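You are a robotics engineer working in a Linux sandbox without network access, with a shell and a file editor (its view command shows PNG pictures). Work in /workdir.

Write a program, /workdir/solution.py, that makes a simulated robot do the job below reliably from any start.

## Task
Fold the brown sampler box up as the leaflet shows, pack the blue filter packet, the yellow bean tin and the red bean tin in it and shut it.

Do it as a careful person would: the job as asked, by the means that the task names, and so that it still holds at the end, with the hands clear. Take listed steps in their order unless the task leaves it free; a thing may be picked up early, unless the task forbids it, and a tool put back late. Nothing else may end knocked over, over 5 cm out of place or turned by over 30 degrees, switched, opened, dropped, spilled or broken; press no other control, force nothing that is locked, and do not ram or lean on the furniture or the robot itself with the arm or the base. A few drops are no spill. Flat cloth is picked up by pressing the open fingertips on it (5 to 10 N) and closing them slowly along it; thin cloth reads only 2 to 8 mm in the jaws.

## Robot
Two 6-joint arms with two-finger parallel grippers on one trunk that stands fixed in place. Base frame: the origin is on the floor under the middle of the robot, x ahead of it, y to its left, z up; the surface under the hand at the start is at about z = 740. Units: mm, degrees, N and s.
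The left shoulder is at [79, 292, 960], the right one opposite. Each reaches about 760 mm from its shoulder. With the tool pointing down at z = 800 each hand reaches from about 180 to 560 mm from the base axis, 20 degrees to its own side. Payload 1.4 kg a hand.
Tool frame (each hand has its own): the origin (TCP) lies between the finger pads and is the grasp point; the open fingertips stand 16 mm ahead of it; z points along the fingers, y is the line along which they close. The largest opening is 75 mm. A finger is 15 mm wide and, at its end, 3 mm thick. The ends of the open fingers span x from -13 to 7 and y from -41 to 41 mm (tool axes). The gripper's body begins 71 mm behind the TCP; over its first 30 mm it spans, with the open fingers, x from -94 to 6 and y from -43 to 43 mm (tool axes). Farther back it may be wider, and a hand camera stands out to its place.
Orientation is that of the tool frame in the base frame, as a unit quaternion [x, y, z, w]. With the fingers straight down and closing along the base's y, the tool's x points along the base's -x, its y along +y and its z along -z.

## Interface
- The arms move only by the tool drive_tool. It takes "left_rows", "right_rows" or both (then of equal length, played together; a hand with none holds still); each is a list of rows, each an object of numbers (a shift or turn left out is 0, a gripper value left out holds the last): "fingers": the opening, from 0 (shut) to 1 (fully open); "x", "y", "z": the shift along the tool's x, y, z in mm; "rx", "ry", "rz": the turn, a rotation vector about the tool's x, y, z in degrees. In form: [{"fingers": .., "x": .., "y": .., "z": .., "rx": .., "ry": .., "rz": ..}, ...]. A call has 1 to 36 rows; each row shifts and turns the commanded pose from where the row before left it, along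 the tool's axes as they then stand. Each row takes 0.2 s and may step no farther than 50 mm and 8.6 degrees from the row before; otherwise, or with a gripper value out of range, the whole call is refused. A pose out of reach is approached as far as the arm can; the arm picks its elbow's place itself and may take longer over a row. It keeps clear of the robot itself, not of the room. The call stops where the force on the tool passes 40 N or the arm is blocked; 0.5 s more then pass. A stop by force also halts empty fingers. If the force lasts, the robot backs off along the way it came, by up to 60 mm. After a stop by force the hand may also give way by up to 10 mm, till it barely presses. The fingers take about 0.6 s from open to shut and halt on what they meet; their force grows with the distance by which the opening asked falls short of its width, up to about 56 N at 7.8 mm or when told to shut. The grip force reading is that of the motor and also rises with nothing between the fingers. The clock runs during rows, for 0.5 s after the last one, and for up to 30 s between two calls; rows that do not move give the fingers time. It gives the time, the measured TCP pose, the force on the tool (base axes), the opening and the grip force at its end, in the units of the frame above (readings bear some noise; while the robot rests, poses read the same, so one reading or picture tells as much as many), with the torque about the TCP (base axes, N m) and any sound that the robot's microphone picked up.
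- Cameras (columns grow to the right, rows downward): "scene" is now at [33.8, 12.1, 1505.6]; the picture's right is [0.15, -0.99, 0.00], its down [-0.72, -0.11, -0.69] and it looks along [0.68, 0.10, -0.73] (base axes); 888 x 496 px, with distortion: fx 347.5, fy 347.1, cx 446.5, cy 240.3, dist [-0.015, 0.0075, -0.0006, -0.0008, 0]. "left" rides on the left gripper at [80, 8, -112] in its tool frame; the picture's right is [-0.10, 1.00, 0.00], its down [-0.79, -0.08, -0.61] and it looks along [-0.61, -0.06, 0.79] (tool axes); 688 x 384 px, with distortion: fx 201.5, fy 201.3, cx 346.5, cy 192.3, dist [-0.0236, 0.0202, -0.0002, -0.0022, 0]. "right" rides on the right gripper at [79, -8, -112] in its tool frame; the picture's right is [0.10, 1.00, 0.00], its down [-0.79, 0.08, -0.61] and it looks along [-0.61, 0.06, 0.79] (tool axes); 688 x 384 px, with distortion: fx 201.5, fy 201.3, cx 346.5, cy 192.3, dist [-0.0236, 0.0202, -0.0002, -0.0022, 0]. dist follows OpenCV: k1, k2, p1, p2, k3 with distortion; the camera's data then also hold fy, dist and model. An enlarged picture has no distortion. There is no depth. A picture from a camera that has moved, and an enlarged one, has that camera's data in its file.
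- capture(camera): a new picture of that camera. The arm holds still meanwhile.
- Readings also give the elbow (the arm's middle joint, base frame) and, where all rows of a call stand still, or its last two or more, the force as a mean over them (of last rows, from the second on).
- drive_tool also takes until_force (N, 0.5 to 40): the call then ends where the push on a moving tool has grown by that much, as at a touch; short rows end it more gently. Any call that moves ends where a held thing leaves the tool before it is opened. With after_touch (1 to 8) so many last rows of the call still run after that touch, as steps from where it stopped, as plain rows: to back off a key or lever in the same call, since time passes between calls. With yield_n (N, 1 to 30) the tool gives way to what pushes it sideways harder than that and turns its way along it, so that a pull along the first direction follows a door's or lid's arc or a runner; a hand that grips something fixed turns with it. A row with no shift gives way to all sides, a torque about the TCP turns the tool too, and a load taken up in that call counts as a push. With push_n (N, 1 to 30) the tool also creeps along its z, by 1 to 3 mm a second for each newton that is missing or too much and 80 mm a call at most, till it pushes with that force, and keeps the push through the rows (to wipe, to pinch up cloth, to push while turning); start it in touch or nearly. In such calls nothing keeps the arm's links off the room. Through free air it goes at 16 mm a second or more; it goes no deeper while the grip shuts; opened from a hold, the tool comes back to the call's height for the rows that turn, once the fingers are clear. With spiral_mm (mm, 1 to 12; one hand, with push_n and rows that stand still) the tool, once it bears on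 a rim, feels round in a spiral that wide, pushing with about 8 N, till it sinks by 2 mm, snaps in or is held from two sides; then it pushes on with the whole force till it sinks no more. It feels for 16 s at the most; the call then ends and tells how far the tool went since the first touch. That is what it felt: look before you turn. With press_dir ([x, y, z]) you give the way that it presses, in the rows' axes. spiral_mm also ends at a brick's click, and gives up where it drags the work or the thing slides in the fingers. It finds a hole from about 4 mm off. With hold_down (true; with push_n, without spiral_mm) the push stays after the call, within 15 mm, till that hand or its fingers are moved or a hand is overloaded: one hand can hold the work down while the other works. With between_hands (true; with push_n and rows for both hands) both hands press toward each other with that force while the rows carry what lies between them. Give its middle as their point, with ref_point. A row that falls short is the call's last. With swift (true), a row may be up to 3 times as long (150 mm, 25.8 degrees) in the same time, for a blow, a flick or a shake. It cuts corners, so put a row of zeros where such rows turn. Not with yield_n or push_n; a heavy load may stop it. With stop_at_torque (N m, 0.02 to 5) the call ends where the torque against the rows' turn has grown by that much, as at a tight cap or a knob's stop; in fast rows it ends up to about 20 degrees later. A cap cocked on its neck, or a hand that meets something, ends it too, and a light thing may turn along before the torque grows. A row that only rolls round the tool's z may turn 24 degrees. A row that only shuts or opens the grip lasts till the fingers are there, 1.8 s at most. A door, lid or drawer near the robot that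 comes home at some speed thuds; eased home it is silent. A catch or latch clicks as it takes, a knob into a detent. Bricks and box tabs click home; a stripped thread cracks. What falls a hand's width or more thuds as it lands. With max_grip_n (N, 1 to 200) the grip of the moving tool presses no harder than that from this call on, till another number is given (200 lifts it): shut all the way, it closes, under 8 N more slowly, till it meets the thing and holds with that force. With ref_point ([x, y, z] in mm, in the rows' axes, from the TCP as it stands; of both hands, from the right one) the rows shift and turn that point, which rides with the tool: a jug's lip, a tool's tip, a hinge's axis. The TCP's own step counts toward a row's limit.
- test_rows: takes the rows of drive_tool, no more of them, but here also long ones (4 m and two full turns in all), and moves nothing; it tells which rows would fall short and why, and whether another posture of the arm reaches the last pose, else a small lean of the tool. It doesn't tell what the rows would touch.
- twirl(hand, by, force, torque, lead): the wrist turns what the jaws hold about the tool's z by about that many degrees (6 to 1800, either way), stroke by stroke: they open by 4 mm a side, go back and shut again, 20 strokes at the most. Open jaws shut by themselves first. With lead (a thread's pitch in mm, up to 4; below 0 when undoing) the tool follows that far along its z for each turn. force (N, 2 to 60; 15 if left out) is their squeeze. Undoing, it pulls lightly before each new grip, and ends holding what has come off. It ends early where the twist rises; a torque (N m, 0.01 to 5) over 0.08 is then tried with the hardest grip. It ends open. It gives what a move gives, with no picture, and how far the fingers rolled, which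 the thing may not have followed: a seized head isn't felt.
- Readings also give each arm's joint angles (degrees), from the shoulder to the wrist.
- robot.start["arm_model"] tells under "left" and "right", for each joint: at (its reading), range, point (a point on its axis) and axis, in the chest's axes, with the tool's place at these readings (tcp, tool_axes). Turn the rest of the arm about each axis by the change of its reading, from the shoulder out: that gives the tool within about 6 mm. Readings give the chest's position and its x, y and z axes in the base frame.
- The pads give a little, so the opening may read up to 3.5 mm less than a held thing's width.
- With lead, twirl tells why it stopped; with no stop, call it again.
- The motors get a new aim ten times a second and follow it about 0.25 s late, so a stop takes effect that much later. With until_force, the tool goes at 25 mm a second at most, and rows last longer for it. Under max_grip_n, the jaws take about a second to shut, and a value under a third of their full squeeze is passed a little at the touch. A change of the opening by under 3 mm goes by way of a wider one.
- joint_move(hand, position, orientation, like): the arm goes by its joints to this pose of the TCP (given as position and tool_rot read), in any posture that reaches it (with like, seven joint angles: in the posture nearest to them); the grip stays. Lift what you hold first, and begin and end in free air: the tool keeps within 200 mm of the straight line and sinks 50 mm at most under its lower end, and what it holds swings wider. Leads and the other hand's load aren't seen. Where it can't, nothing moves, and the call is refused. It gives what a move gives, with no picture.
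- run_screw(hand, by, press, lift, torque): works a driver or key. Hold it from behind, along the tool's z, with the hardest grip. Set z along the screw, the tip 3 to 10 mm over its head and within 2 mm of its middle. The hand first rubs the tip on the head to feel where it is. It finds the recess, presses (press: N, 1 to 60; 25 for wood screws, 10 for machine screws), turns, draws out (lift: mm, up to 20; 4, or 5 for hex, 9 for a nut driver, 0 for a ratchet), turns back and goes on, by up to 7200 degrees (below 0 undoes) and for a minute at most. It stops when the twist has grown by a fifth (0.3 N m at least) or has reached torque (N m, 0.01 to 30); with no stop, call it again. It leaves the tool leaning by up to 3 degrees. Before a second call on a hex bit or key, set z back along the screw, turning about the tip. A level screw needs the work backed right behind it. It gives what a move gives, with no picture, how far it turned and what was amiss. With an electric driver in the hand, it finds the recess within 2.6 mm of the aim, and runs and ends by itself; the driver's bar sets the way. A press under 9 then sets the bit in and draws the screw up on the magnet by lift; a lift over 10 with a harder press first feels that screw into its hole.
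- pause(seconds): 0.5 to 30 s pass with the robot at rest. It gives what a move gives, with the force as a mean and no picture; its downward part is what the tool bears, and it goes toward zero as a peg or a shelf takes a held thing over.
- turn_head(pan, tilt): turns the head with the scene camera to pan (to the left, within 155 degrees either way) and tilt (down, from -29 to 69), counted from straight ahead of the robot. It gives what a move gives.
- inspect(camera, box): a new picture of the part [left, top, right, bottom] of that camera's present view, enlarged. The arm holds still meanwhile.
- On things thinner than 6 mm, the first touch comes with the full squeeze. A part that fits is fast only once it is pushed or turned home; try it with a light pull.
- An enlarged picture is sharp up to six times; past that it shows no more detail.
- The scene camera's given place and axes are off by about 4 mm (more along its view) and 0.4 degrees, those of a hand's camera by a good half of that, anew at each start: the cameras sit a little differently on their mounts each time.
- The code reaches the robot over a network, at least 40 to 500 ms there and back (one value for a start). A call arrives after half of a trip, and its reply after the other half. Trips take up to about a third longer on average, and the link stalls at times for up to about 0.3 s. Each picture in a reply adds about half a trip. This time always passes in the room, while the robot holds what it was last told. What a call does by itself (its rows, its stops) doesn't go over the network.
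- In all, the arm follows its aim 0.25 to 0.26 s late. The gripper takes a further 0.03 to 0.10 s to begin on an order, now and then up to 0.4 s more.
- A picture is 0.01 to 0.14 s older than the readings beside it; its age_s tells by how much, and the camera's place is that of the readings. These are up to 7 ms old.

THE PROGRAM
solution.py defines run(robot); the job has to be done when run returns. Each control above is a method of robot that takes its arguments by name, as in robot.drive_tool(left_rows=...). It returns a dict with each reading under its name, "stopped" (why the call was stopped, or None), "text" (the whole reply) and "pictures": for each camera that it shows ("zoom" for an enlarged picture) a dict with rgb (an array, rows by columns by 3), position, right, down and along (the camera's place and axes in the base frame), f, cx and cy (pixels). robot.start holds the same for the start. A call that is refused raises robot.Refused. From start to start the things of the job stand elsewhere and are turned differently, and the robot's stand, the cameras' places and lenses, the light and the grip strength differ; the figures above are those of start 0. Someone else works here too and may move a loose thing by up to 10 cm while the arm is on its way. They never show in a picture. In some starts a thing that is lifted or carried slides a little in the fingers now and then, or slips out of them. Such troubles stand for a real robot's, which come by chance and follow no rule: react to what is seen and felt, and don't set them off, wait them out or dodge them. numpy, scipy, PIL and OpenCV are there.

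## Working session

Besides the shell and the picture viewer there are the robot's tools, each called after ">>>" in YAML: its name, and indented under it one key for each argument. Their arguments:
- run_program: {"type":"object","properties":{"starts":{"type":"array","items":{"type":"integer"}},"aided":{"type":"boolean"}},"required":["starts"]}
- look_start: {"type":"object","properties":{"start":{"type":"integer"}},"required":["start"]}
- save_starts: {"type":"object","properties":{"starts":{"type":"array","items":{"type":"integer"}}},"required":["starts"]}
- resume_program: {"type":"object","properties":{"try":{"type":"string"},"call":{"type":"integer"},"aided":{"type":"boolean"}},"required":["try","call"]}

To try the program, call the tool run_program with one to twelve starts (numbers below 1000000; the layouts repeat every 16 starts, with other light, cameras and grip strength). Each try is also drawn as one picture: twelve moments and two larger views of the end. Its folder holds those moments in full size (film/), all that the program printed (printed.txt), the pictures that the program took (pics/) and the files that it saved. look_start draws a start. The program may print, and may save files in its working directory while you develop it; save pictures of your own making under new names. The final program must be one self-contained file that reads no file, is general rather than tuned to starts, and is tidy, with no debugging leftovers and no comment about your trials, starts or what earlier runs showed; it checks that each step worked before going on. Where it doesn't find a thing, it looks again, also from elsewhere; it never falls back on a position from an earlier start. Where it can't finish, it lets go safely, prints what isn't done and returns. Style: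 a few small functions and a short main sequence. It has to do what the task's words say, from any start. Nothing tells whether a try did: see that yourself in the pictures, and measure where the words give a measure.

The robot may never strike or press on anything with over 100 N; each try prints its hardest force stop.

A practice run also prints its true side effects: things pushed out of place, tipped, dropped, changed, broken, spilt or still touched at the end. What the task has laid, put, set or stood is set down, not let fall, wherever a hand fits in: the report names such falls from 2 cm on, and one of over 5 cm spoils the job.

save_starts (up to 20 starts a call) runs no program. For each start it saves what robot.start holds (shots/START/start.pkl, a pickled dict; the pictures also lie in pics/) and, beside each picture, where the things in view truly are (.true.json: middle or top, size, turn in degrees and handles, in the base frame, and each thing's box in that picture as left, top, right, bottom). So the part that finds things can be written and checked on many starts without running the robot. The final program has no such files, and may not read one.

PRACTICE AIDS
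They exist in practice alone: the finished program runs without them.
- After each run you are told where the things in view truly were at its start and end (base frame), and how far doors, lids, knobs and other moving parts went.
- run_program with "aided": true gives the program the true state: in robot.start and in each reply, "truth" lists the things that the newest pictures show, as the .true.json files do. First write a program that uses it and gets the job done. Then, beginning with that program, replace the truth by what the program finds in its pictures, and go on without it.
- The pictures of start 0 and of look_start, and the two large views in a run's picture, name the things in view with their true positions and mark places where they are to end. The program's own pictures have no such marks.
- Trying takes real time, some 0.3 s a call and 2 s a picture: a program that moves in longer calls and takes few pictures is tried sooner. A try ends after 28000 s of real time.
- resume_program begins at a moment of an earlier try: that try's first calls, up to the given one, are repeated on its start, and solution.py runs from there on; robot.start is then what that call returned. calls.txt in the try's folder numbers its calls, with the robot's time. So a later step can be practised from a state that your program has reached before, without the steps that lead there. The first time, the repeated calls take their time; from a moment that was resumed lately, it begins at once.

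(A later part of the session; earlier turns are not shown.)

```bash
cd /workdir; cat mk.py; cat summ.py; for s in 17 20 25 29 30 16 18 21 22 24 31; do echo "== $s"; grep -E "LAYOUT|PEEK|STEP locking|TROUBLE|click" runs/053_start$s/log.txt | awk '/locking the front wall 0/{f=1} /locking the front wall 1/{f=0} f||/LAYOUT/' | head -12 | cut -c1-110; done
```

```text
import sys,re
old=open("vis0.py").read()
def fn(n): return re.search(r"^def %s\(.*?(?=^\S|\Z)"%n,old,re.S|re.M)[0]
src="".join(open("src/"+f+".py").read()+"\n" for f in sys.argv[1:])
src=src.replace("#OLDVIS\n",fn("outline_samples")+fn("project")+fn("fit_outline")+"\n")
open("solution.py","w").write(src)
import sys,re,glob
KEY={"near wall":"nw","far wall":"fw","inner wall":"I","far front ear":"ffe","near front ear":"nfe","near back ear":"nbe","far back ear":"fbe","near wing":"nwi","far wing":"fwi","lid flap":"flap"}
for d in sorted(glob.glob("runs/%s_start*"%sys.argv[1]),key=lambda d:int(d.split("start")[1])):
    if len(sys.argv)>2 and d.split("start")[1] not in sys.argv[2:]: continue
    out=[];cur=None;A={}
    def close():
        if cur:
            w=cur[0];k=[v for n,v in KEY.items() if w.endswith(n)];g=lambda k:A.get(k,0)
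            if w.startswith("lifting") and k: t="^%s%d"%(k[0],g(k[0])+(g("T") if k[0]=="I" else 0))
            elif k: t="%s=%d"%(k[0],g(k[0]))
            elif "front" in w: t="F%d/%d/%d"%(g("F"),g("T"),g("I"))
            elif "lid" in w or "back" in w: t="%s:B%d/L%d/f%d"%(w[:4],g("B"),g("L"),g("flap"))
            else: t=w[:4]+("-"+w.split()[2][0] if w[:4] in("sett","pack") else "")
            if not(w.startswith("folding") and cur[2]): out.append(t+cur[1])
    for l in open(d+"/log.txt"):
        if "LAYOUT" in l: out.append(l.split()[3])
        if " SEE " in l: A={k:int(v) for k,v in re.findall(r"(\w+)=(-?\d+)",l.split("|")[0])}
        m=re.search(r"STEP (.*) (\d+) t (\d+)",l)
        if m:
            if cur and m[1].startswith("lifting") and m[2]=="0" and cur[0].startswith("folding") and cur[0][8:]==m[1][8:]: cur[2]=True;fold=cur[0]
            close();cur=[m[1],"",False]
        if ".clamp:" in l and cur and cur[0].startswith("lifting"): close();cur=[cur[0].replace("lifting","folding"),"",False]
        if "TROUBLE" in l and cur: cur[1]+="!(%s)"%re.sub(r"stopped in row \d+ |the ","",l.split("TROUBLE ")[1])[:26].strip()
        if "GIVEUP" in l and cur: cur[1]+=" GIVEUP"
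    close();print(d.split("_")[1]," ".join(out))
== 17
4 LAYOUT 1 A A [ 494.1 -131.5] -24.72718271413483
374 STEP locking the front wall 0 t 708 real 1236 cpu 28
385     PEEK nw=91 fw=92 F=65 T=11 I=49
387     PEEK nw=91 fw=92 F=85 T=7 I=39
389     PEEK nw=91 fw=92 F=90 T=14 I=50
391     PEEK nw=91 fw=92 F=90 T=36 I=64
393     PEEK nw=91 fw=91 F=87 T=79 I=63
395     PEEK nw=91 fw=91 F=88 T=92 I=60
397     PEEK nw=91 fw=91 F=89 T=85 I=80
399     PEEK nw=91 fw=91 F=90 T=79 I=88
401     PEEK nw=91 fw=91 F=89 T=80 I=88
403     PEEK nw=91 fw=91 F=89 T=80 I=88
== 20
4 LAYOUT 4 A A [ 452.7 -129.5] 9.250889011643785
== 25
4 LAYOUT 9 A A [369.9 -31.4] -28.311845856864736
410 STEP locking the front wall 0 t 669 real 1233 cpu 30
419     PEEK nw=90 fw=90 F=63 T=17 I=36
421     PEEK nw=90 fw=90 F=86 T=10 I=23
423     PEEK nw=90 fw=90 F=90 T=18 I=29
425     PEEK nw=90 fw=90 F=90 T=51 I=32
427     PEEK nw=90 fw=90 F=90 T=97 I=33
429     PEEK nw=90 fw=90 F=90 T=98 I=46
431     PEEK nw=90 fw=90 F=89 T=93 I=68
433     PEEK nw=90 fw=90 F=89 T=90 I=73
435     PEEK nw=90 fw=90 F=89 T=90 I=73
437     PEEK nw=90 fw=90 F=89 T=90 I=73
== 29
4 LAYOUT 13 A A [ 422.  -241.3] -16.04457986316118
379 STEP locking the front wall 0 t 628 real 1145 cpu 29
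390     PEEK nw=90 fw=92 F=64 T=17 I=35
392     PEEK nw=90 fw=92 F=86 T=10 I=23
394     PEEK nw=90 fw=92 F=91 T=20 I=27
396     PEEK nw=90 fw=92 F=91 T=61 I=29
398     PEEK nw=90 fw=91 F=90 T=98 I=33
400     PEEK nw=90 fw=91 F=90 T=98 I=48
402     PEEK nw=90 fw=91 F=89 T=94 I=67
404     PEEK nw=90 fw=91 F=89 T=93 I=68
406     PEEK nw=90 fw=91 F=89 T=93 I=68
408     PEEK nw=90 fw=91 F=89 T=93 I=68
== 30
4 LAYOUT 14 A A [ 427.2 -142. ] 9.106617776680208
362 STEP locking the front wall 0 t 688 real 1192 cpu 29
374     PEEK nw=90 fw=92 F=62 T=16 I=43
376     PEEK nw=90 fw=92 F=85 T=9 I=29
378     PEEK nw=90 fw=92 F=91 T=19 I=36
380     PEEK nw=90 fw=92 F=91 T=58 I=40
382     PEEK nw=90 fw=91 F=87 T=88 I=46
384     PEEK nw=90 fw=91 F=89 T=97 I=51
386     PEEK nw=90 fw=91 F=89 T=90 I=73
388     PEEK nw=90 fw=91 F=89 T=88 I=76
390     PEEK nw=90 fw=91 F=89 T=88 I=76
392     PEEK nw=90 fw=91 F=89 T=88 I=76
== 16
4 LAYOUT 0 B B [497.8 -93.9] -19.617484939537242
405 STEP locking the front wall 0 t 738 real 1303 cpu 29
415     PEEK nw=86 fw=92 F=59 T=19 I=46
417     PEEK nw=88 fw=92 F=86 T=73 I=52
419     PEEK nw=89 fw=92 F=86 T=77 I=51
421     PEEK nw=90 fw=92 F=86 T=84 I=47
423     PEEK nw=90 fw=91 F=89 T=98 I=55
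425     PEEK nw=90 fw=91 F=89 T=97 I=63
425 TROUBLE the inner wall does not go down
== 18
4 LAYOUT 2 B B [ 390. -216.] 4.638068243988964
363 STEP locking the front wall 0 t 668 real 1203 cpu 28
373     PEEK nw=92 fw=91 F=65 T=13 I=39
375     PEEK nw=92 fw=91 F=86 T=18 I=80
378     PEEK nw=92 fw=91 F=73 T=12 I=109
380     PEEK nw=92 fw=91 F=74 T=9 I=112
383     PEEK nw=92 fw=92 F=90 T=12 I=135
387     PEEK nw=92 fw=92 F=90 T=45 I=126
389     PEEK nw=92 fw=92 F=91 T=56 I=124
391     PEEK nw=92 fw=92 F=90 T=57 I=121
393     PEEK nw=92 fw=92 F=90 T=58 I=121
395     PEEK nw=92 fw=92 F=90 T=60 I=120
== 21
4 LAYOUT 5 B B [ 374.9 -151.4] -7.541637118958345
370 STEP locking the front wall 0 t 672 real 1215 cpu 28
381     PEEK nw=92 fw=87 F=61 T=17 I=49
383     PEEK nw=92 fw=87 F=84 T=20 I=80
387     PEEK nw=92 fw=90 F=71 T=13 I=107
389     PEEK nw=92 fw=90 F=73 T=15 I=106
391     PEEK nw=92 fw=92 F=83 T=-4 I=129
393     PEEK nw=92 fw=92 F=91 T=40 I=129
393 TROUBLE the inner wall does not go down
== 22
4 LAYOUT 6 B B [ 429.  -128.6] -3.234940270474841
386 STEP locking the front wall 0 t 679 real 1227 cpu 29
398     PEEK nw=91 fw=92 F=65 T=17 I=35
400     PEEK nw=90 fw=91 F=91 T=38 I=20
402     PEEK nw=90 fw=91 F=91 T=40 I=20
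404     PEEK nw=90 fw=91 F=91 T=48 I=20
406     PEEK nw=90 fw=91 F=91 T=40 I=20
406 TROUBLE stopped in row 3 (left hand): the force on the tool passed its limit at 41 N (the readings are fro
== 24
4 LAYOUT 8 B B [451.8 -92.5] -37.55645853800322
372 STEP locking the front wall 0 t 747 real 1272 cpu 29
381     PEEK nw=86 fw=84 F=67 T=17 I=34
383     PEEK nw=86 fw=84 F=88 T=25 I=62
385     PEEK nw=86 fw=85 F=86 T=19 I=106
387     PEEK nw=87 fw=87 F=88 T=23 I=117
393     PEEK nw=89 fw=89 F=90 T=20 I=132
395     PEEK nw=89 fw=89 F=90 T=42 I=127
397     PEEK nw=90 fw=90 F=91 T=57 I=122
399     PEEK nw=90 fw=90 F=90 T=58 I=122
401     PEEK nw=90 fw=90 F=90 T=59 I=121
403     PEEK nw=90 fw=90 F=90 T=59 I=120
== 31
4 LAYOUT 15 B B [ 455.3 -278.8] -17.7815042820161
355 STEP locking the front wall 0 t 661 real 1172 cpu 27
364     PEEK nw=91 fw=92 F=65 T=13 I=41
366     PEEK nw=91 fw=91 F=91 T=79 I=22
368     PEEK nw=91 fw=91 F=90 T=97 I=22
370     PEEK nw=91 fw=91 F=90 T=97 I=34
372     PEEK nw=91 fw=91 F=90 T=99 I=52
374     PEEK nw=91 fw=91 F=90 T=98 I=61
374 TROUBLE the inner wall does not go down
```

```bash
cd /workdir; for s in 17 29 31; do echo "== $s"; awk '/locking the front wall 0/{f=1} /STEP folding the near back/{f=0} f' runs/053_start$s/log.txt | grep -vE "press_on|let_go|park|hover" | head -36 | cut -c1-170; done
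```

```text
== 17
374 STEP locking the front wall 0 t 708 real 1236 cpu 28
377    .roll_front:10 l tip [ -0.6 214.1   6.8] e [-0.6  0.6 -0.5] 0.3 F [-2  0  2] w 0.0 g 38.9
378    .roll_front:11 l tip [  0.1 214.   -1.2] e [ 0.1  0.4 -0.5] 0.3 F [0 0 2] w 0.0 g 39.0
379    .roll_front:11 l tip [ -0.3 214.   -3. ] e [-0.3  0.4 -0.3] 0.3 F [0 0 1] w 0.0 g 38.9
380    .roll_front:11 l tip [ -0.5 214.3  -4.7] e [-0.5  0.8  0. ] 0.3 F [-2  0  3] w 0.0 g 39.2
381    .roll_front:11 l tip [ -1.  213.1  -5.7] e [-1.  -0.5  1. ] 0.2 F [-1  1  3] w 0.0 g 39.1
382    .roll_front:11 l tip [ -0.7 212.6  -5.1] e [-0.7 -1.   3.6] 0.7 F [-2  2  6] w 0.0 g 38.9
383    .raise_front:8 l tip [ -0.7 167.2  34.8] e [-0.7  2.5 -4.8] 1.1 F [ 0  1 -4] w 0.0 g 38.8
384    .raise_front:12 l tip [ -0.6 104.4  69. ] e [-0.6  1.5 -0.7] 0.3 F [-2  2  2] w 19.8 g 0.1
385     PEEK nw=91 fw=92 F=65 T=11 I=49
386    .raise_front:14 l tip [ 0.5 94.5 56.7] e [ 0.5 -0.5  4. ] 1.0 F [-4  3  5] w 20.0 g 0.1
387     PEEK nw=91 fw=92 F=85 T=7 I=39
388    .raise_front:15 l tip [ 1.1 85.6 53.8] e [ 1.1 -0.2  2.8] 0.5 F [-1  7  8] w 20.1 g 1.0
389     PEEK nw=91 fw=92 F=90 T=14 I=50
390    .raise_front:16 l tip [ 1.2 84.6 47.1] e [ 1.2 -2.7  3.3] 1.0 F [ 0  1 12] w 23.5 g 3.5
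391     PEEK nw=91 fw=92 F=90 T=36 I=64
392    .roll_front:13 l tip [-0.  85.8 33.5] e [-0.  -0.  -2.3] 0.7 F [ 1 -1  9] w 23.4 g 3.6
393     PEEK nw=91 fw=91 F=87 T=79 I=63
394    .roll_front:14 l tip [-3.  81.7 25.4] e [-3.  -3.9 -3.5] 1.0 F [ 2 -3  4] w 23.4 g 1.0
395     PEEK nw=91 fw=91 F=88 T=92 I=60
396    .roll_front:16 l tip [-2.6 82.5 24. ] e [-2.6 -6.7  7. ] 2.2 F [ 0 -1 15] w 16.6 g 33.7
397     PEEK nw=91 fw=91 F=89 T=85 I=80
398    .roll_front:20 l tip [-3.7 81.8 24.1] e [-3.7 -6.2  6.7] 2.4 F [-1  1 16] w 15.2 g 58.3
399     PEEK nw=91 fw=91 F=90 T=79 I=88
400    .roll_front:23 l tip [-2.9 82.7 20.9] e [-2.9 -5.3  8.6] 2.0 F [-2  0 16] w 16.1 g 8.8
401     PEEK nw=91 fw=91 F=89 T=80 I=88
402    .roll_front:23 l tip [-2.9 82.1 15.8] e [-2.9 -5.9  7.5] 1.8 F [-2  2 26] w 17.6 g 15.1
403     PEEK nw=91 fw=91 F=89 T=80 I=88
404    .roll_front:23 l tip [-4.5 83.2  8.7] e [-4.5 -4.8  4.4] 2.0 F [ 0 -1 30] w 17.9 g 16.5
405     PEEK nw=91 fw=91 F=89 T=80 I=88
406    .roll_front:24 l tip [-1.6 89.2 92.8] e [-1.6 -1.8 -2.2] 0.6 F [ 2 -2 -2] w 44.7 g 0.1
407     PEEK nw=91 fw=91 F=51 T=50 I=50
408    .travel:3 l tip [ -1.3  89.4 108.3] e [-1.3 -1.6 -1.7] 0.5 F [ 0 -1 -3] w 44.7 g 0.1
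410   SEE nw=91 fw=91 nfe=88 ffe=88 nbe=-42 fbe=-37 F=51 T=50 I=50 | [416.6 -87.6] -2 moved [ 0.   0.5 -0.1]
410 STEP locking the front wall 1 t 753 real 1338 cpu 29
413    .roll_front:10 l tip [ -2.4 213.4   7.8] e [-2.4 -0.2  0.5] 0.5 F [-3  0  1] w 0.1 g 44.1
== 29
379 STEP locking the front wall 0 t 628 real 1145 cpu 29
382    .roll_front:10 l tip [ -1.6 214.6   7.2] e [-1.6  1.  -0.1] 0.5 F [-1  0  2] w 0.0 g 40.7
383    .roll_front:11 l tip [ -1.  214.1  -0.6] e [-1.   0.5  0.1] 0.5 F [-2  0  2] w 0.0 g 41.0
384    .roll_front:11 l tip [ -1.1 214.4  -2.3] e [-1.1  0.8  0.4] 0.6 F [-2  0  1] w 0.0 g 40.7
385    .roll_front:11 l tip [ -1.1 213.7  -4.1] e [-1.1  0.1  0.6] 0.4 F [-2  0  2] w 0.0 g 40.6
386    .roll_front:11 l tip [ -1.2 213.6  -5.2] e [-1.2  0.1  1.5] 0.4 F [-3  1  4] w 0.0 g 40.8
387    .roll_front:11 l tip [ -2.  212.5  -5. ] e [-2.  -1.1  3.7] 0.9 F [-4  3  7] w 0.0 g 41.2
388    .raise_front:8 l tip [ -1.  174.7  41.4] e [-1.   2.8 -3.1] 1.1 F [ 2  1 -4] w 0.0 g 40.3
389    .raise_front:12 l tip [ -1.1 104.2  78.8] e [-1.1  1.   0.2] 0.3 F [-3  3  2] w 20.1 g 0.0
390     PEEK nw=90 fw=92 F=64 T=17 I=35
391    .raise_front:14 l tip [-0.9 97.3 53.5] e [-0.9  2.2  0.7] 0.2 F [-1  3  2] w 20.1 g 0.1
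392     PEEK nw=90 fw=92 F=86 T=10 I=23
393    .raise_front:15 l tip [-0.1 88.9 52.6] e [-0.1  3.1  1.4] 0.5 F [-1 10 11] w 20.3 g 0.7
394     PEEK nw=90 fw=92 F=91 T=20 I=27
395    .raise_front:16 l tip [-0.5 86.7 47. ] e [-0.5 -0.6  3.1] 0.7 F [-1  2 13] w 23.4 g 4.6
396     PEEK nw=90 fw=92 F=91 T=61 I=29
397    .roll_front:13 l tip [-0.9 84.7 37. ] e [-0.9 -1.1  1. ] 1.2 F [ 1  0 12] w 23.4 g 3.6
398     PEEK nw=90 fw=91 F=90 T=98 I=33
399    .roll_front:14 l tip [-2.  80.6 27.7] e [-2.  -5.  -1.4] 1.1 F [-1 -1  7] w 23.1 g 2.2
400     PEEK nw=90 fw=91 F=90 T=98 I=48
401    .roll_front:16 l tip [ 0.1 81.3 24.2] e [ 0.1 -8.   7.3] 2.1 F [ 1  0 15] w 18.1 g 46.8
402     PEEK nw=90 fw=91 F=89 T=94 I=67
403    .roll_front:20 l tip [-1.9 81.5 22.6] e [-1.9 -6.5  5.2] 1.8 F [-4  4 14] w 18.1 g 45.6
404     PEEK nw=90 fw=91 F=89 T=93 I=68
405    .roll_front:23 l tip [-0.7 80.5 21.2] e [-0.7 -7.5  8.8] 1.9 F [-1  0 16] w 19.4 g 8.2
406     PEEK nw=90 fw=91 F=89 T=93 I=68
407    .roll_front:23 l tip [-1.4 80.7 16.2] e [-1.4 -7.3  7.8] 1.9 F [-2  1 26] w 20.8 g 16.0
408     PEEK nw=90 fw=91 F=89 T=93 I=68
409    .roll_front:23 l tip [-2.2 81.  10.3] e [-2.2 -7.   5.9] 1.9 F [-1 -1 30] w 21.5 g 18.9
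410     PEEK nw=90 fw=91 F=89 T=93 I=69
411    .roll_front:24 l tip [-1.  89.4 92.1] e [-1.  -1.6 -2.9] 0.2 F [-1  1 -1] w 44.7 g 0.1
412     PEEK nw=90 fw=91 F=51 T=55 I=38
413    .travel:3 l tip [ -0.6  89.9 106.8] e [-0.6 -1.1 -3.2] 0.3 F [-1  0 -2] w 44.7 g 0.0
415   SEE nw=90 fw=91 nfe=88 ffe=89 nbe=-39 fbe=-37 F=51 T=55 I=38 | [395.2 -89.4] -2 moved [ 0.  0. -0.]
415 STEP locking the front wall 1 t 665 real 1234 cpu 30
418    .roll_front:10 l tip [  1.  214.    8.5] e [1.  0.4 1.2] 0.4 F [1 1 2] w 0.0 g 39.3
== 31
355 STEP locking the front wall 0 t 661 real 1172 cpu 27
358    .roll_front:10 l tip [ -1.6 213.9   7.4] e [-1.6  0.4  0.1] 0.3 F [-1  0  2] w 0.2 g 41.7
359    .roll_front:11 l tip [ -0.7 214.   -0.9] e [-0.7  0.5 -0.2] 0.2 F [-1  0  3] w 0.2 g 41.9
360    .roll_front:11 l tip [ -1.4 213.7  -1.9] e [-1.4  0.1  0.8] 0.3 F [-1  1  4] w 0.2 g 41.6
361    .roll_front:11 l tip [ -1.5 213.   -1.4] e [-1.5 -0.5  3.3] 0.8 F [-2  1  5] w 0.2 g 41.8
362    .raise_front:8 l tip [ -1.9 172.3  40.5] e [-1.9  3.5 -5.5] 1.0 F [ 0  0 -5] w 0.2 g 41.6
363    .raise_front:12 l tip [ -1.6 105.1  76.9] e [-1.6  2.1 -1.5] 0.3 F [-4  2  3] w 19.8 g 0.0
364     PEEK nw=91 fw=92 F=65 T=13 I=41
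365    .raise_front:18 l tip [ 1.3 66.3 72.2] e [  1.3 -13.6  27.7] 6.9 F [-4  8 23] w 42.1 g 0.2
366     PEEK nw=91 fw=91 F=91 T=79 I=22
367    .raise_front:19 l tip [ 2.  74.8 61.2] e [  2.  -11.5  14.4] 4.3 F [ 0  0 18] w 22.4 g 0.0
368     PEEK nw=91 fw=91 F=90 T=97 I=22
369    .roll_front:13 l tip [ 0.6 70.7 57.8] e [  0.6 -15.2  18.3] 5.6 F [-2  2 24] w 21.9 g 0.1
370     PEEK nw=91 fw=91 F=90 T=97 I=34
371    .roll_front:14 l tip [ 2.5 62.9 39.8] e [  2.5 -22.6   8.6] 5.7 F [-2 -3 12] w 22.7 g 0.1
372     PEEK nw=91 fw=91 F=90 T=99 I=52
373    .roll_front:16 l tip [ 3.8 64.4 23.2] e [  3.8 -24.9   5. ] 5.9 F [ 0 -6  8] w 12.4 g 0.1
374     PEEK nw=91 fw=91 F=90 T=98 I=61
374 TROUBLE the inner wall does not go down
375    .back_off:8 r tip [ -0.8 -63.1  56.3] e [-1.2 -0.3 -1.4] 0.4 F [ 1  1 -2] w 20.1 g 0.0
376    .travel:3 r tip [ -0.3 -62.8 108.7] e [-0.7  0.  -1.3] 0.4 F [ 0  0 -1] w 20.1 g 0.1
378    .back_off:8 l tip [-8.  89.8 74.6] e [-0.2  0.5 -2.6] 0.5 F [-1  0 -1] w 32.7 g 0.0
379    .travel:3 l tip [ -8.5  89.1 107.2] e [-0.7 -0.1 -2.8] 0.5 F [ 0  1 -1] w 32.7 g 0.0
381   GOODS {'blue filter packet': array([ 535.,  276., -114.]), 'yellow bean tin': array([ 356.,  276., -141.]), 'red bean tin': array([447., 274.,  98.])}
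382   SEE nw=92 fw=92 nfe=87 ffe=88 nbe=-43 fbe=-37 T=3 I=23 | [406.2 -38.5] 0 moved [0. 0. 0.]
382 STEP locking the front wall 1 t 698 real 1251 cpu 27
390    .roll_front:10 l tip [ -0.7 213.6   8.1] e [-0.7  0.   0.8] 0.3 F [-2  1  3] w 0.0 g 41.9
391    .roll_front:11 l tip [ -1.  213.8  -0.2] e [-1.   0.2  0.5] 0.2 F [-3 -1  1] w 0.0 g 41.6
392    .roll_front:11 l tip [ -1.1 213.3  -2.1] e [-1.1 -0.3  0.6] 0.3 F [-1  1  3] w 0.0 g 41.9
393    .roll_front:11 l tip [ -1.1 213.1  -2.3] e [-1.1 -0.4  2.4] 0.3 F [-2  0  3] w 0.0 g 41.4
394    .roll_front:11 l tip [ -0.7 212.8  -1.8] e [-0.7 -0.8  4.9] 0.9 F [-1  2  7] w 0.0 g 41.5
395    .raise_front_again:4 l tip [-0.7 85.8 55.7] e [-0.7  0.8  0.3] 0.4 F [-3  2  2] w 25.8 g 0.6
396    .raise_front_again:5 l tip [-0.6 85.2 56.2] e [-0.6  0.7 -1. ] 0.3 F [ 1  3 -2] w 25.8 g 0.9
397    .roll_front:13 l tip [-1.2 87.1 36.7] e [-1.2  1.3 -2.4] 0.6 F [ 1 -3 10] w 23.5 g 2.8
398     PEEK nw=91 fw=91 F=87 T=85 I=53
399    .roll_front:14 l tip [-4.9 84.9 25.8] e [-4.9 -0.7 -5.1] 1.4 F [-1  1  3] w 23.1 g 1.2
```

```bash
cd /workdir; awk '/^FRONT = /{f=1} /^def move_over/{f=0} f' tmp/c_steps_052.py; python3 summ.py 052
```

```text
FRONT = Flap(0, 91.5, 90, 53)


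def jaws(frame, point, tilt, width, finger, force=(0, 0)):
    """A waypoint of the left hand at the front wall, with its outer (1) or inner (-1) fingertip at the point."""
    return aim(astride(frame, 1, point, -tilt, finger * width / 2, lean=-15), frame[:3, :3] @ [force[0], 0, force[1]],
               width=width)


def on_inner_wall(frame, top, inner, distance, tilt, force, gap=0):
    """The inner fingertip pushing on the inner wall, with the outer one just off the upright front wall."""
    def way(angle):
        return np.array([-sin(angle), cos(angle)])

    point = [gap, 54.4] + 7 * way(top) + distance * way(top + inner) + CARD / 2 * way(top + inner - 90)
    push = force * way(top + inner + 90)
    return jaws(frame, point, tilt, max(20 * (tilt > 0), (gap + CARD / 2 - point[0]) / cos(tilt)), -1,
                (min(push[0], 0), push[1]))


def raise_front(bot, scene, frame):
    """Get under the loosened inner wall, raise the front wall with it and start the wall top over."""
    def under(radius, angle, width):
        return aim(astride(frame, 1, along(radius, angle), -50, -width / 2 - 3, lean=-15), width=width)

    angle = scene.bend("inner wall")
    radius = 55.5 + 53.4 * cos(angle) - (53.4 * sin(angle) - 8) / 1.5
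    bot.go(left=[under(120, 3.3, 0), under(radius, 4, 0), under(radius - 1, 12, 0), under(radius - 2, 22, 0),
                 under(radius - 2, 34, 0)], step=8)
    if bot.miss("left") > 10:
        raise Trouble("the fingers did not get under the inner wall")
    bot.go(left=[under(radius - 2, 48, 0)] + [under(radius - 2, a, 20) for a in (62, 76, 88)]
           + [under(radius - 3, 72, 20), under(radius - 6, 58, 20)] + [under(69, a, 20) for a in (52, 66, 80, 94)], step=12)
    bot.go(left=[on_inner_wall(frame, 12, 28, 11, 50, 5), on_inner_wall(frame, 35, 28, 10, 48, 7)], step=4)
    bot.go(left=[on_inner_wall(frame, 55, 32, 9, 42, 11, 1), on_inner_wall(frame, 45, 25, 9, 40, 4, 5)], step=4)


def raise_front_again(bot, scene, frame):
    """Push a front wall that has sprung back upright again, by its outer face."""
    start = scene.angles["front wall"] - 14
    way = [jaws(frame, along(50, angle), 40, 24, 1, (-2 * (angle > start), 0)) for angle in np.linspace(start, 86, 5)]
    bot.go(left=[raised(way[0].pose, 20)] + way, step=8)
    bot.go(left=jaws(frame, (3, 55), 40, 22, 1, (-2, 0)), step=4)


def roll_front(bot, scene):
    """Roll the wall top and the inner wall over the ears, and squeeze till the tabs click into their slots."""
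    def beyond():
        return jaws(crease(scene.box, FRONT), (124, 0), 50, 6, 1).pose

    hold(bot, scene, "right", (0, -50, 3), 38)
    hover(bot, scene, "left", beyond(), 100)
    bot.go(left=[aim(raised(beyond(), 40), width=0), raised(beyond(), 5)], grip=FULL_GRIP)
    offset = bot.land("left", beyond())
    steep, slanted, upright = (raised(crease(scene.box, FRONT), share * offset) for share in (1, 0.7, 0.35))
    (raise_front if scene.angles["front wall"] < 20 else raise_front_again)(bot, scene, steep)
    bot.go(left=on_inner_wall(steep, 60, 30, 8, 38, 12, 3), step=4)
    bot.go(left=on_inner_wall(steep, 85, 35, 9, 36, 15, 2), step=4)
    bot.go(left=[on_inner_wall(steep, 92, 35, 18, 26, 7, 2), on_inner_wall(slanted, 92, 40, 30, 12, 4, 2),
                 on_inner_wall(upright, 92, 46, 43, 0, 2, 2)], step=5)
    bot.go(left=[jaws(upright, (2.5, z), 0, width, 1) for z, width in ((19, 35), (17, 31), (15, 27), (15, 23))])
    bot.go(left=[jaws(upright, (2, z), 0, width, 1) for z, width in ((16, 19), (17, 15), (17, 11))])
    bot.go(left=[jaws(upright, (1.4, 17), 0, 9.8, 1)._replace(width=0), 0, 0])
    bot.go(left=jaws(upright, (1.4, 14), 0, 9.8, 1, (0, -6))._replace(width=None), grip=6)
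    bot.go(left=[jaws(upright, (1.4, 20), 0, 9.8, 1)._replace(width=28), 28, 28], grip=FULL_GRIP)
    bot.go(left=[45, jaws(upright, (22, 95), 0, 45, 1)], step=15)
    scene.look("left", "front wall", "wall top", "inner wall")


def front_locked(scene):
    return scene.angles["front wall"] > 84 and scene.bend("inner wall") > 168


start0 90 sett-y sett-b sett-r plac ^nw9 ^nw23 nw=47 nw=82 ^fw15 ^fw27 fw=88 ^I6 ^I11 ^I15 ^I18 ffe=85 nfe=86 F57/81/12 F57/81/12!((left hand): force on tool) F89/75/96 nbe=85 fbe=89 movi ^nwi0 ^nwi16 ^nwi32 nwi=66 nwi=93 ^fwi7 ^fwi26 fwi=94 ^flap16 ^flap29 flap=100 lift:B16/L-1/f100 rais:B40/L0/f100 pack-b pack-y pack-r shut:B85/L69/f99 GIVEUP
start1 90 sett-y sett-b sett-r plac ^nw0!((right hand): force on too) ^nw15 ^nw28 nw=47 plac nw=87 ^fw16 ^fw29 fw=90 ^I6 ^I14 ^I21 ffe=86 nfe=86 F90/79/100 nbe=76 fbe=89 movi ^nwi0 ^nwi0 ^nwi17 ^nwi33 nwi=92 ^fwi10 ^fwi30 fwi=92 ^flap8 ^flap29 flap=80 lift:B3/L8/f80 lift:B10/L10/f80 lift:B14/L8/f80 rais:B10/L21/f80 rais:B11/L23/f77 GIVEUP
start2 90 sett-y sett-r sett-b plac ^nw10 ^nw24 nw=48 nw=82 ^fw16 ^fw29 fw=88 ^I6 ^I13 ^I19 ffe=87 nfe=84 F52/31/71 F52/32/71 F52/32/71!((left hand): force on tool) F52/32/72 GIVEUP
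start3 90 sett-r sett-y sett-b plac ^nw15 ^nw28 nw=48 nw=88 ^fw17 ^fw30 fw=90 ^I7 ^I15 ^I24 ffe=86 nfe=86 F90/70/109 nbe=87 fbe=89 movi ^nwi4 ^nwi8 ^nwi28 nwi=94 ^fwi14 ^fwi32 fwi=94 ^flap6 ^flap28 flap=101 lift:B16/L-1/f101 rais:B40/L0/f101 pack-b pack-y pack-r shut:B45/L38/f94!((right hand): force on too) GIVEUP
start4 82 sett-y sett-b sett-r plac ^nw4 ^nw17 ^nw26 nw=47 nw=87 ^fw17 ^fw31 fw=88 ^I0!((right hand): force on too) ^I1 ^I1!((right hand): force on too) ^I1!((right hand): force on too) ^I1!((right hand): force on too) ^I1!((right hand): force on too) ^I1!((right hand): force on too) ^I1 GIVEUP
start6 82 sett-y sett-r sett-b sett-b plac ^nw15 ^nw28 nw=47 nw=88 ^fw16 ^fw29 fw=90 ^I8 ^I16 ^I24 ffe=87 nfe=85 F90/81/98 nbe=83 fbe=89 movi ^nwi0!((right hand): force on too) ^nwi11 ^nwi11!((right hand): force on too) ^nwi30 nwi=81 ^fwi19 ^fwi34 fwi=81 ^flap21 ^flap36 flap=77 lift:B14/L-2/f77 rais:B39/L0/f77 pack-b pack-y!((left hand): force on tool) pack-y pack-r shut:B37/L16/f77!((right hand): force on too) GIVEUP
start8 75 sett-r sett-y!(yellow bean tin is not in) sett-y sett-b plac ^nw4 ^nw5 ^nw21 ^nw31 nw=48 nw=85 ^fw16 ^fw29 fw=88 ^I7 ^I13 ^I18 ffe=-14 ffe=81 nfe=87 F96/7/13 F96/7/13 F96/7/13 F96/7/13 GIVEUP
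start9 90 sett-b sett-r sett-y plac ^nw0 ^nw0 ^nw13 ^nw23 nw=48 nw=87 ^fw16 ^fw30 fw=88 ^I8 ^I12 ^I17 ffe=84 nfe=86 F90/80/99 nbe=86 fbe=89 movi ^nwi0!((right hand): force on too) ^nwi19 ^nwi33 nwi=56 nwi=93 ^fwi8 ^fwi28 fwi=93 ^flap12 ^flap31 flap=77 lift:B15/L-2/f77 rais:B40/L0/f77 pack-b pack-y pack-r shut:B87/L65/f77 GIVEUP
start10 82 sett-y sett-b sett-r plac ^fw0 ^fw0 ^fw0 ^fw8 ^fw23 fw=48 ^nw8 ^nw20 ^nw31 nw=31!(near wall is not in finger) nw=85 fw=88 ^I5 ^I12 ^I16 ^I22 ffe=85 nfe=85 F52/33/68 F52/33/71 F52/33/72 F52/33/72 GIVEUP
start11 90 sett-r sett-b sett-b!(blue filter packet is not) sett-b sett-b plac ^nw3 ^nw10 ^nw18 ^nw20 ^nw24 nw=24!(near wall is not in finger) plac!((right hand): force on too) plac ^nw43 nw=49 nw=88 ^fw16 ^fw28 fw=90 ^I1 ^I2 ^I7 ^I15 ^I21 ffe=87 nfe=87 F90/80/99 nbe=85 fbe=89 movi ^nwi16 ^nwi32 nwi=94 ^fwi10 ^fwi29 fwi=95 ^flap20 ^flap33 flap=81 lift:B15/L-1/f81 rais:B40/L0/f81 pack-b pack-y pack-r!(red bean tin is not in fin) pack-r shut:B88/L94/f85
start12 90 sett-y sett-r sett-b plac ^nw17 ^nw29 nw=48 nw=87 ^fw17 ^fw31 fw=89 ^I7 ^I16 ^I25 ffe=87 nfe=85 F90/80/99 nbe=84 fbe=89 movi ^nwi20 ^nwi33 nwi=93 ^fwi13 ^fwi13 ^fwi31 fwi=96 ^flap13 ^flap32 flap=67 lift:B15/L-2/f67 rais:B40/L0/f67 pack-b pack-y pack-r shut:B85/L69/f-3 GIVEUP
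start14 90 sett-y sett-r sett-b plac ^nw4 ^nw20 ^nw31 nw=46 nw=86 ^fw16 ^fw30 fw=88 ^I7 ^I14 ^I20 ffe=87 nfe=86 F90/78/101 nbe=83 fbe=89 movi ^nwi0!((right hand): force on too) ^nwi5 ^nwi26 nwi=66 nwi=94 ^fwi10 ^fwi29 fwi=91 ^flap9 ^flap29 flap=78 lift:B17/L-1/f78 rais:B40/L0/f78 pack-b pack-y pack-r shut:B47/L43/f70!((right hand): force on too) GIVEUP
```

```bash
cd /workdir; for s in 17 18 24 25 29 31 16; do echo "== $s"; awk '/locking the front wall 1/{f=1} /STEP folding the near back/{f=0} f' runs/053_start$s/log.txt | grep -E "PEEK|SEE|STEP|TROUBLE|click" | sed -E 's/^[0-9]+ +//; s/nfe.*fbe=-?[0-9]+ //; s/\|.*//; s/PEEK nw=[0-9]+ fw=[0-9]+ F=([0-9]+) T=(-?[0-9]+) I=([0-9]+)/\1\/\2\/\3/; s/t [0-9]+ real.*//' | cut -c1-70 | tr '\n' ';' ; echo; done
```

```text
== 17
STEP locking the front wall 1 ;87/73/74;88/82/78;89/74/98;90/68/112;TEXT ['heard: click, click'];90/81/100;90/80/99;SEE nw=91 fw=91 F=90 T=80 I=99 ;
== 18
STEP locking the front wall 1 ;84/21/112;90/37/125;90/49/124;91/56/123;90/57/121;90/59/120;90/60/120;52/32/78;SEE nw=92 fw=92 F=52 T=32 I=78 ;STEP locking the front wall 2 ;81/9/116;90/42/121;90/49/124;91/56/124;90/58/121;90/59/120;90/60/120;52/33/78;SEE nw=92 fw=92 F=52 T=33 I=78 ;STEP locking the front wall 3 ;83/6/122;90/37/127;90/44/126;91/55/124;90/57/121;90/58/121;90/59/120;52/31/78;SEE nw=92 fw=92 F=52 T=31 I=78 ;
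== 24
STEP locking the front wall 1 ;87/41/106;89/46/116;90/50/123;91/57/122;90/60/120;90/60/120;90/60/119;52/32/77;SEE nw=90 fw=87 F=52 T=32 I=77 ;STEP locking the front wall 2 ;87/42/105;89/47/115;90/50/123;91/57/122;90/60/120;90/60/119;90/60/119;52/32/77;SEE nw=90 fw=87 F=52 T=32 I=77 ;STEP locking the front wall 3 ;87/42/105;89/47/115;90/50/123;90/58/122;90/58/121;90/59/120;90/60/120;54/33/79;SEE nw=90 fw=87 F=52 T=33 I=77 ;
== 25
STEP locking the front wall 1 ;80/65/58;89/94/67;90/87/76;90/80/86;89/82/84;89/82/85;89/82/85;51/54/48;SEE nw=91 fw=91 F=51 T=54 I=48 ;STEP locking the front wall 2 ;75/58/63;88/79/78;89/80/87;90/69/111;90/72/109;TEXT ['heard: click, click'];90/81/100;90/81/98;SEE nw=91 fw=91 F=90 T=81 I=98 ;
== 29
STEP locking the front wall 1 ;84/64/68;89/85/76;90/74/95;90/69/111;90/70/110;90/77/103;TEXT ['heard: click, click', 'stopped in row 1 (left hand): the force ;90/81/100;TROUBLE stopped in row 1 (left hand): the force on the tool passed its;SEE nw=90 fw=91 F=51 T=55 I=38 ;STEP locking the front wall 2 ;90/81/98;90/81/98;90/82/97;90/82/98;90/82/98;90/84/97;90/84/96;90/84/95;SEE nw=91 fw=91 F=90 T=84 I=95 ;SEE nw=91 fw=91 F=90 T=94 I=85 ;
== 31
STEP locking the front wall 1 ;87/85/53;89/97/54;89/86/79;90/82/84;89/83/84;89/83/84;89/82/84;51/57/48;SEE nw=91 fw=91 F=51 T=57 I=48 ;STEP locking the front wall 2 ;86/43/99;88/77/85;89/74/97;90/70/111;TEXT ['heard: click, click'];90/82/99;90/82/98;SEE nw=91 fw=91 F=90 T=82 I=98 ;
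== 16
STEP locking the front wall 1 ;87/84/59;89/97/59;89/87/77;89/87/78;89/86/78;89/86/79;89/86/79;51/57/45;SEE nw=91 fw=91 F=51 T=57 I=45 ;STEP locking the front wall 2 ;74/1/118;84/10/116;90/59/115;90/62/118;90/62/118;90/65/115;90/67/113;52/30/67;SEE nw=92 fw=92 F=52 T=30 I=67 ;STEP locking the front wall 3 ;87/47/100;89/56/105;90/61/113;90/63/117;90/63/117;90/67/113;90/68/112;52/30/67;SEE nw=92 fw=92 F=52 T=30 I=67 ;
```

```bash
cd /workdir; for s in 21 22 30; do echo "== $s"; awk '/locking the front wall 0/{f=1} f' runs/053_start$s/log.txt | grep -E "SEE|STEP|TROUBLE|back_off|TEXT" | head -14 | cut -c1-190; done
```

```text
== 21
370 STEP locking the front wall 0 t 672 real 1215 cpu 28
384   TEXT ['stopped in row 5 (left hand): the held thing left the tool; the commanded pose is now the measured one']
385   TEXT ['stopped in row 2 (left hand): the held thing left the tool; the commanded pose is now the measured one']
393 TROUBLE the inner wall does not go down
394    .back_off:8 r tip [ -2.6 -66.1  56.7] e [-2.6 -3.1 -1.6] 1.4 F [ 0  0 -2] w 20.1 g 0.1
397   TEXT ['stopped in row 1 (left hand): the held thing left the tool; the commanded pose is now the measured one']
398    .back_off:8 l tip [-7.7 89.1 73.4] e [ 0.  -0.2 -2.8] 0.5 F [ 1 -1 -2] w 33.1 g 1.0
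402   SEE nw=92 fw=91 nfe=90 ffe=89 nbe=-33 fbe=-13 F=85 T=30 I=108 B=1 L=2 | [265.3 433.8] 6 moved [ 0.  0. -0.]
402 STEP locking the front wall 1 t 714 real 1311 cpu 29
408 TROUBLE the box has moved
409    .back_off:8 r tip [ -41.5 -178.6   74.4] e [-2.2 -1.9 -6.4] 14.7 F [-2 -5 -1] w 20.1 g 0.0
410   TEXT ['heard: thud']
412    .back_off:8 l tip [-110.9  108.7  151. ] e [-1.2  2.7 -1.9] 8.8 F [1 5 0] w 52.9 g 0.1
415   SEE nw=92 fw=91 nfe=88 ffe=85 nbe=-34 fbe=-13 F=46 T=25 I=74 B=-5 L=-6 | [328.3 543.1] -6 moved [-0. -0.  0.]
== 22
386 STEP locking the front wall 0 t 679 real 1227 cpu 29
405   TEXT ['stopped in row 3 (left hand): the force on the tool passed its limit at 41 N (the readings are from after the stop); the commanded pose is now the measured one']
406 TROUBLE stopped in row 3 (left hand): the force on the tool passed its limit at 41 N (the readings are from after the stop); the commanded pose is now the mea
407    .back_off:8 r tip [ -4.4 -60.   53.4] e [-3.7 -2.5 -3.1] 1.4 F [ 1  1 -2] w 19.9 g 0.1
410    .back_off:8 l tip [ -8.5  93.2 103.7] e [ -3.5   2.4 -11.7] 2.3 F [ 1 -1 -2] w 42.1 g 0.1
413   SEE nw=90 fw=92 nfe=86 ffe=87 nbe=-42 fbe=-38 T=5 I=18 | [ 397.8 -128.7] 1 moved [0. 0. 0.]
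413 STEP locking the front wall 1 t 711 real 1297 cpu 30
448   SEE nw=90 fw=91 nfe=88 ffe=88 nbe=-42 fbe=-38 F=52 T=55 I=41 | [ 397.8 -128.4] 0 moved [ 0.   0.2 -0. ]
448 STEP locking the front wall 2 t 753 real 1386 cpu 31
460   TEXT ['stopped in row 6 (left hand): the held thing left the tool; the commanded pose is now the measured one']
473   TEXT ['stopped in row 1 (left hand): the force on the tool passed its limit at 40 N (the readings are from after the stop); the commanded pose is now the measured one']
474 TROUBLE stopped in row 1 (left hand): the force on the tool passed its limit at 40 N (the readings are from after the stop); the commanded pose is now the mea
475    .back_off:8 r tip [ -5.1 -60.9  53.2] e [-3.9 -0.8 -3.1] 1.0 F [ 0  0 -2] w 19.9 g 0.0
478    .back_off:8 l tip [-13.   91.3  51.9] e [-0.8  4.8 -9.4] 1.7 F [ 3 -3 -1] w 45.5 g 3.2
== 30
362 STEP locking the front wall 0 t 688 real 1192 cpu 29
395   TEXT ['stopped in row 1 (left hand): the force on the tool passed its limit at 40 N (the readings are from after the stop); the commanded pose is now the measured one']
396 TROUBLE stopped in row 1 (left hand): the force on the tool passed its limit at 40 N (the readings are from after the stop); the commanded pose is now the mea
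397    .back_off:8 r tip [ -5.1 -62.6  54.5] e [-3.7 -1.9 -2.5] 0.9 F [ 0  0 -2] w 20.2 g 0.0
400    .back_off:8 l tip [-12.9  86.9  52.7] e [-0.9  5.  -6.1] 1.4 F [ 3 -3 -1] w 55.2 g 1.9
402   TEXT ['heard: thud']
404   SEE nw=92 fw=92 nfe=86 ffe=88 nbe=-36 fbe=-37 T=6 I=24 | [387.7 -95.3] -1 moved [0. 0. 0.]
404 STEP locking the front wall 1 t 741 real 1310 cpu 30
446   SEE nw=92 fw=92 nfe=86 ffe=88 nbe=-36 fbe=-37 T=6 I=24 | [387.7 -95.3] -1 moved [0. 0. 0.]
446 STEP locking the front wall 2 t 797 real 1400 cpu 31
482   SEE nw=92 fw=92 nfe=86 ffe=88 nbe=-36 fbe=-37 T=6 I=24 | [387.7 -95.3] -1 moved [0. 0. 0.]
482 STEP locking the front wall 3 t 843 real 1474 cpu 32
518   SEE nw=92 fw=92 nfe=86 ffe=88 nbe=-36 fbe=-37 T=6 I=24 | [387.7 -95.3] -1 moved [0. 0. 0.]
519    .back_off:8 r tip [ -0.1 -64.   53.4] e [-0.1 -1.  -1.8] 0.4 F [ 0  1 -1] w 20.2 g 0.1
```

```bash
cd /workdir; python3 summ.py 053 17 20 26 | cut -c1-900; echo; awk '/STEP folding the far wall 0/{f=1} f' runs/053_start20/log.txt | head -32 | cut -c1-170; echo;  awk '/STEP folding the near wall 0/{f=1} f' runs/053_start26/log.txt | head -12 | cut -c1-250
```

```text
start17 A sett-y sett-b sett-r plac ^nw0 ^nw14 ^nw26 nw=36 nw=85 nw=90 ^fw0 ^fw16 ^fw27 fw=86 fw=90 ^I0 ^I7 ^I15 ^I22 ffe=87 nfe=-10 nfe=87 F51/50/50 F90/80/99 nbe=84 fbe=94 movi ^nwi10 ^nwi13 ^nwi12 ^nwi25 nwi=92 ^fwi1 ^fwi14 ^fwi31 fwi=85 fwi=89 ^flap18 ^flap33 flap=79 lift:B16/L-1/f79 rais:B39/L0/f79 pack-b pack-y pack-r shut:B44/L40/f80!(lid does not go in) shut:B46/L45/f80!(lid does not go in) shut:B47/L45/f80!((right hand): force on too) shut:B49/L47/f80!(box has moved) GIVEUP
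start20 A sett-y sett-b sett-r plac ^nw11 ^nw21 nw=22!(near wall is not in finger) plac nw=83 nw=46!(near wall is not in finger) nw=88 ^fw1!((right hand): force on too) ^fw0 ^fw0!((right hand): force on too) ^fw0!((right hand): force on too) ^fw0 ^fw0 ^fw0 ^fw0 ^fw0 ^fw0 GIVEUP
start26 B sett-y sett-b sett-r plac ^fw3 ^fw20 ^fw31 fw=31 ^nw1!(a hand fell short) ^nw1!(a hand fell short) ^nw1!(a hand fell short) ^nw1!(a hand fell short) ^nw1!(a hand fell short) ^nw1!(a hand fell short) ^nw1!(a hand fell short) ^nw1!(a hand fell short) ^nw1!(a hand fell short) ^nw1!(a hand fell short) GIVEUP

198 STEP folding the far wall 0 t 320 real 613 cpu 23
198 STEP lifting the far wall 0 t 320 real 613 cpu 23
201    .pinch:13 r tip [110.5 -58.4  12.5] e [1.5 1.6 4.1] 1.6 F [ 0 -1  2] w 74.7 g 0.0
202    .pinch:14 r tip [109.8 -59.3   0.6] e [0.8 0.7 2.2] 1.1 F [0 0 2] w 74.7 g 0.0
203    .pinch:14 r tip [109.3 -59.9  -0.7] e [0.3 0.1 2.8] 1.2 F [-5  0  1] w 74.7 g 0.0
204    .pinch:14 r tip [104.4 -60.5  -7.9] e [-4.6 -0.5 -2.4] 1.1 F [-4 -1  0] w 74.7 g 0.1
205    .pinch:14 r tip [110.8 -59.9  -4.4] e [1.8 0.1 3.1] 0.2 F [1 0 0] w 74.7 g 0.0
206    .pinch:14 r tip [115.2 -57.4  -1.2] e [6.2 2.6 8.4] 1.5 F [-6 -2  8] w 74.6 g 0.1
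207   TEXT ['stopped in row 4 (right hand): the force on the tool passed its limit at 46 N (the readings are from after the stop); the commanded pose is now the measured 
207    .pinch:14 r tip [126.7 -54.3  12.1] e [0. 0. 0.] 0.0 F [-8 -1  3] w 74.7 g 0.0
207 TROUBLE stopped in row 4 (right hand): the force on the tool passed its limit at 46 N (the readings are from after the stop); the commanded pose is now the me
208    .back_off:8 r tip [123.5 -56.9  66.2] e [-1.8 -1.1 -5.8] 0.6 F [5 0 0] w 74.7 g 0.1
209    .travel:3 r tip [129.8 -56.  109. ] e [ 4.5 -0.2 -1. ] 4.8 F [-8 -1  1] w 74.7 g 0.0
211   GOODS {'blue filter packet': array([432., 276.,   0.]), 'yellow bean tin': array([341., 277.,  37.]), 'red bean tin': array([ 524.,  276., -106.])}
212   SEE nw=87 fw=1 nbe=-13 | [440.2 -98.1] 2 moved [-0.  0. -0.]
212 STEP lifting the far wall 1 t 334 real 638 cpu 23
215    .pinch:13 r tip [108.1 -60.1  10.2] e [-0.9 -0.1  1.8] 0.9 F [ 4  1 -1] w 74.7 g 0.1
216    .pinch:14 r tip [108.3 -59.7  -1.1] e [-0.8  0.3  0.5] 0.7 F [-8 -1  1] w 74.7 g 0.0
217    .pinch:14 r tip [109.7 -59.9  -0.6] e [0.6 0.1 3. ] 1.0 F [-3 -1  2] w 74.7 g 0.1
218    .pinch:14 r tip [110.1 -60.1  -0.1] e [ 1.  -0.1  5.5] 1.1 F [-5 -2  6] w 74.6 g 0.1
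219    .pinch:14 r tip [107.8 -61.    1.8] e [-1.2 -1.   1.9] 1.1 F [-5 -2 24] w 74.3 g 0.0
220    .pinch:15 r tip [115.2 -60.1   2.3] e [ 6.2 -0.1  2.4] 2.3 F [ 3  0 24] w 46.4 g 2.8
221    .pinch:25 r tip [162.9 -51.1  65.9] e [51.1  8.9 51. ] 14.2 F [-5 -2 36] w 44.1 g 0.1
222    .pinch:29 r tip [165.7 -54.8 170.1] e [50.7  5.2 97.8] 27.5 F [1 0 0] w 74.9 g 0.1
223    .travel:3 r tip [152.6 -59.7 203.3] e [37.6  0.3 93.3] 30.0 F [6 1 1] w 74.9 g 0.1
225   SEE nw=87 nbe=-13 | [440.7 -97.2] 2 moved [ 0.6  0.6 -0.1]
225 STEP lifting the far wall 2 t 351 real 662 cpu 23
228    .pinch:13 r tip [107.6 -61.    9.8] e [-1.4 -1.   1.4] 0.7 F [ 8  1 -2] w 74.9 g 0.1
229    .pinch:14 r tip [110.8 -59.4   1.5] e [1.8 0.6 3.1] 1.5 F [0 0 2] w 74.9 g 0.0
230    .pinch:14 r tip [111.1 -59.8   2. ] e [2.1 0.2 5.5] 1.6 F [4 0 4] w 74.6 g 0.1
231    .pinch:14 r tip [108.8 -59.3  -0.2] e [-0.2  0.7  5.4] 1.2 F [-4  0  4] w 74.6 g 0.0
232    .pinch:14 r tip [110.7 -60.1   1.6] e [ 1.7 -0.1  9.2] 1.5 F [ 0 -1  7] w 74.6 g 0.2

140 STEP folding the near wall 0 t 212 real 427 cpu 22
140 STEP lifting the near wall 0 t 212 real 427 cpu 22
143    .pinch:13 r tip [-107.6  -55.4    9.3] e [ 1.4 -0.4  0.9] 0.2 F [0 0 3] w 74.9 g 0.0
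144   TEXT ["right hand out of reach, approached as far as the arm can: row 3 (row 3: the arm would meet the robot's body; short by 3.0 mm and 0.0 degrees)"]
145   TEXT ["right hand out of reach, approached as far as the arm can: row 1 (row 1: the arm would meet the robot's body; short by 4.0 mm and 0.0 degrees)"]
145    .pinch:14 r tip [-108.1  -55.1    2.5] e [0. 0. 0.] 0.0 F [0 0 2] w 75.0 g 0.1
145 TROUBLE a hand fell short
146   TEXT ["right hand out of reach, approached as far as the arm can: row 4 (row 4: the arm would meet the robot's body; short by 23.0 mm and 0.0 degrees)"]
147   TEXT ["right hand out of reach, approached as far as the arm can: row 1 (row 1: the arm would meet the robot's body; short by 28.0 mm and 0.0 degrees)"]
147    .back_off:8 r tip [-108.2  -54.7    8.2] e [0. 0. 0.] 0.0 F [ 0  0 -2] w 75.0 g 0.2
148    .back_off:8 r tip [-109.3  -55.6   67.4] e [ 0.1 -0.8 -0.8] 0.1 F [ 1 -1 -2] w 75.0 g 0.1
149    .travel:3 r tip [-107.9  -54.2  109.1] e [ 1.4  0.6 -0.9] 0.2 F [ 0  1 -2] w 75.0 g 0.1
```

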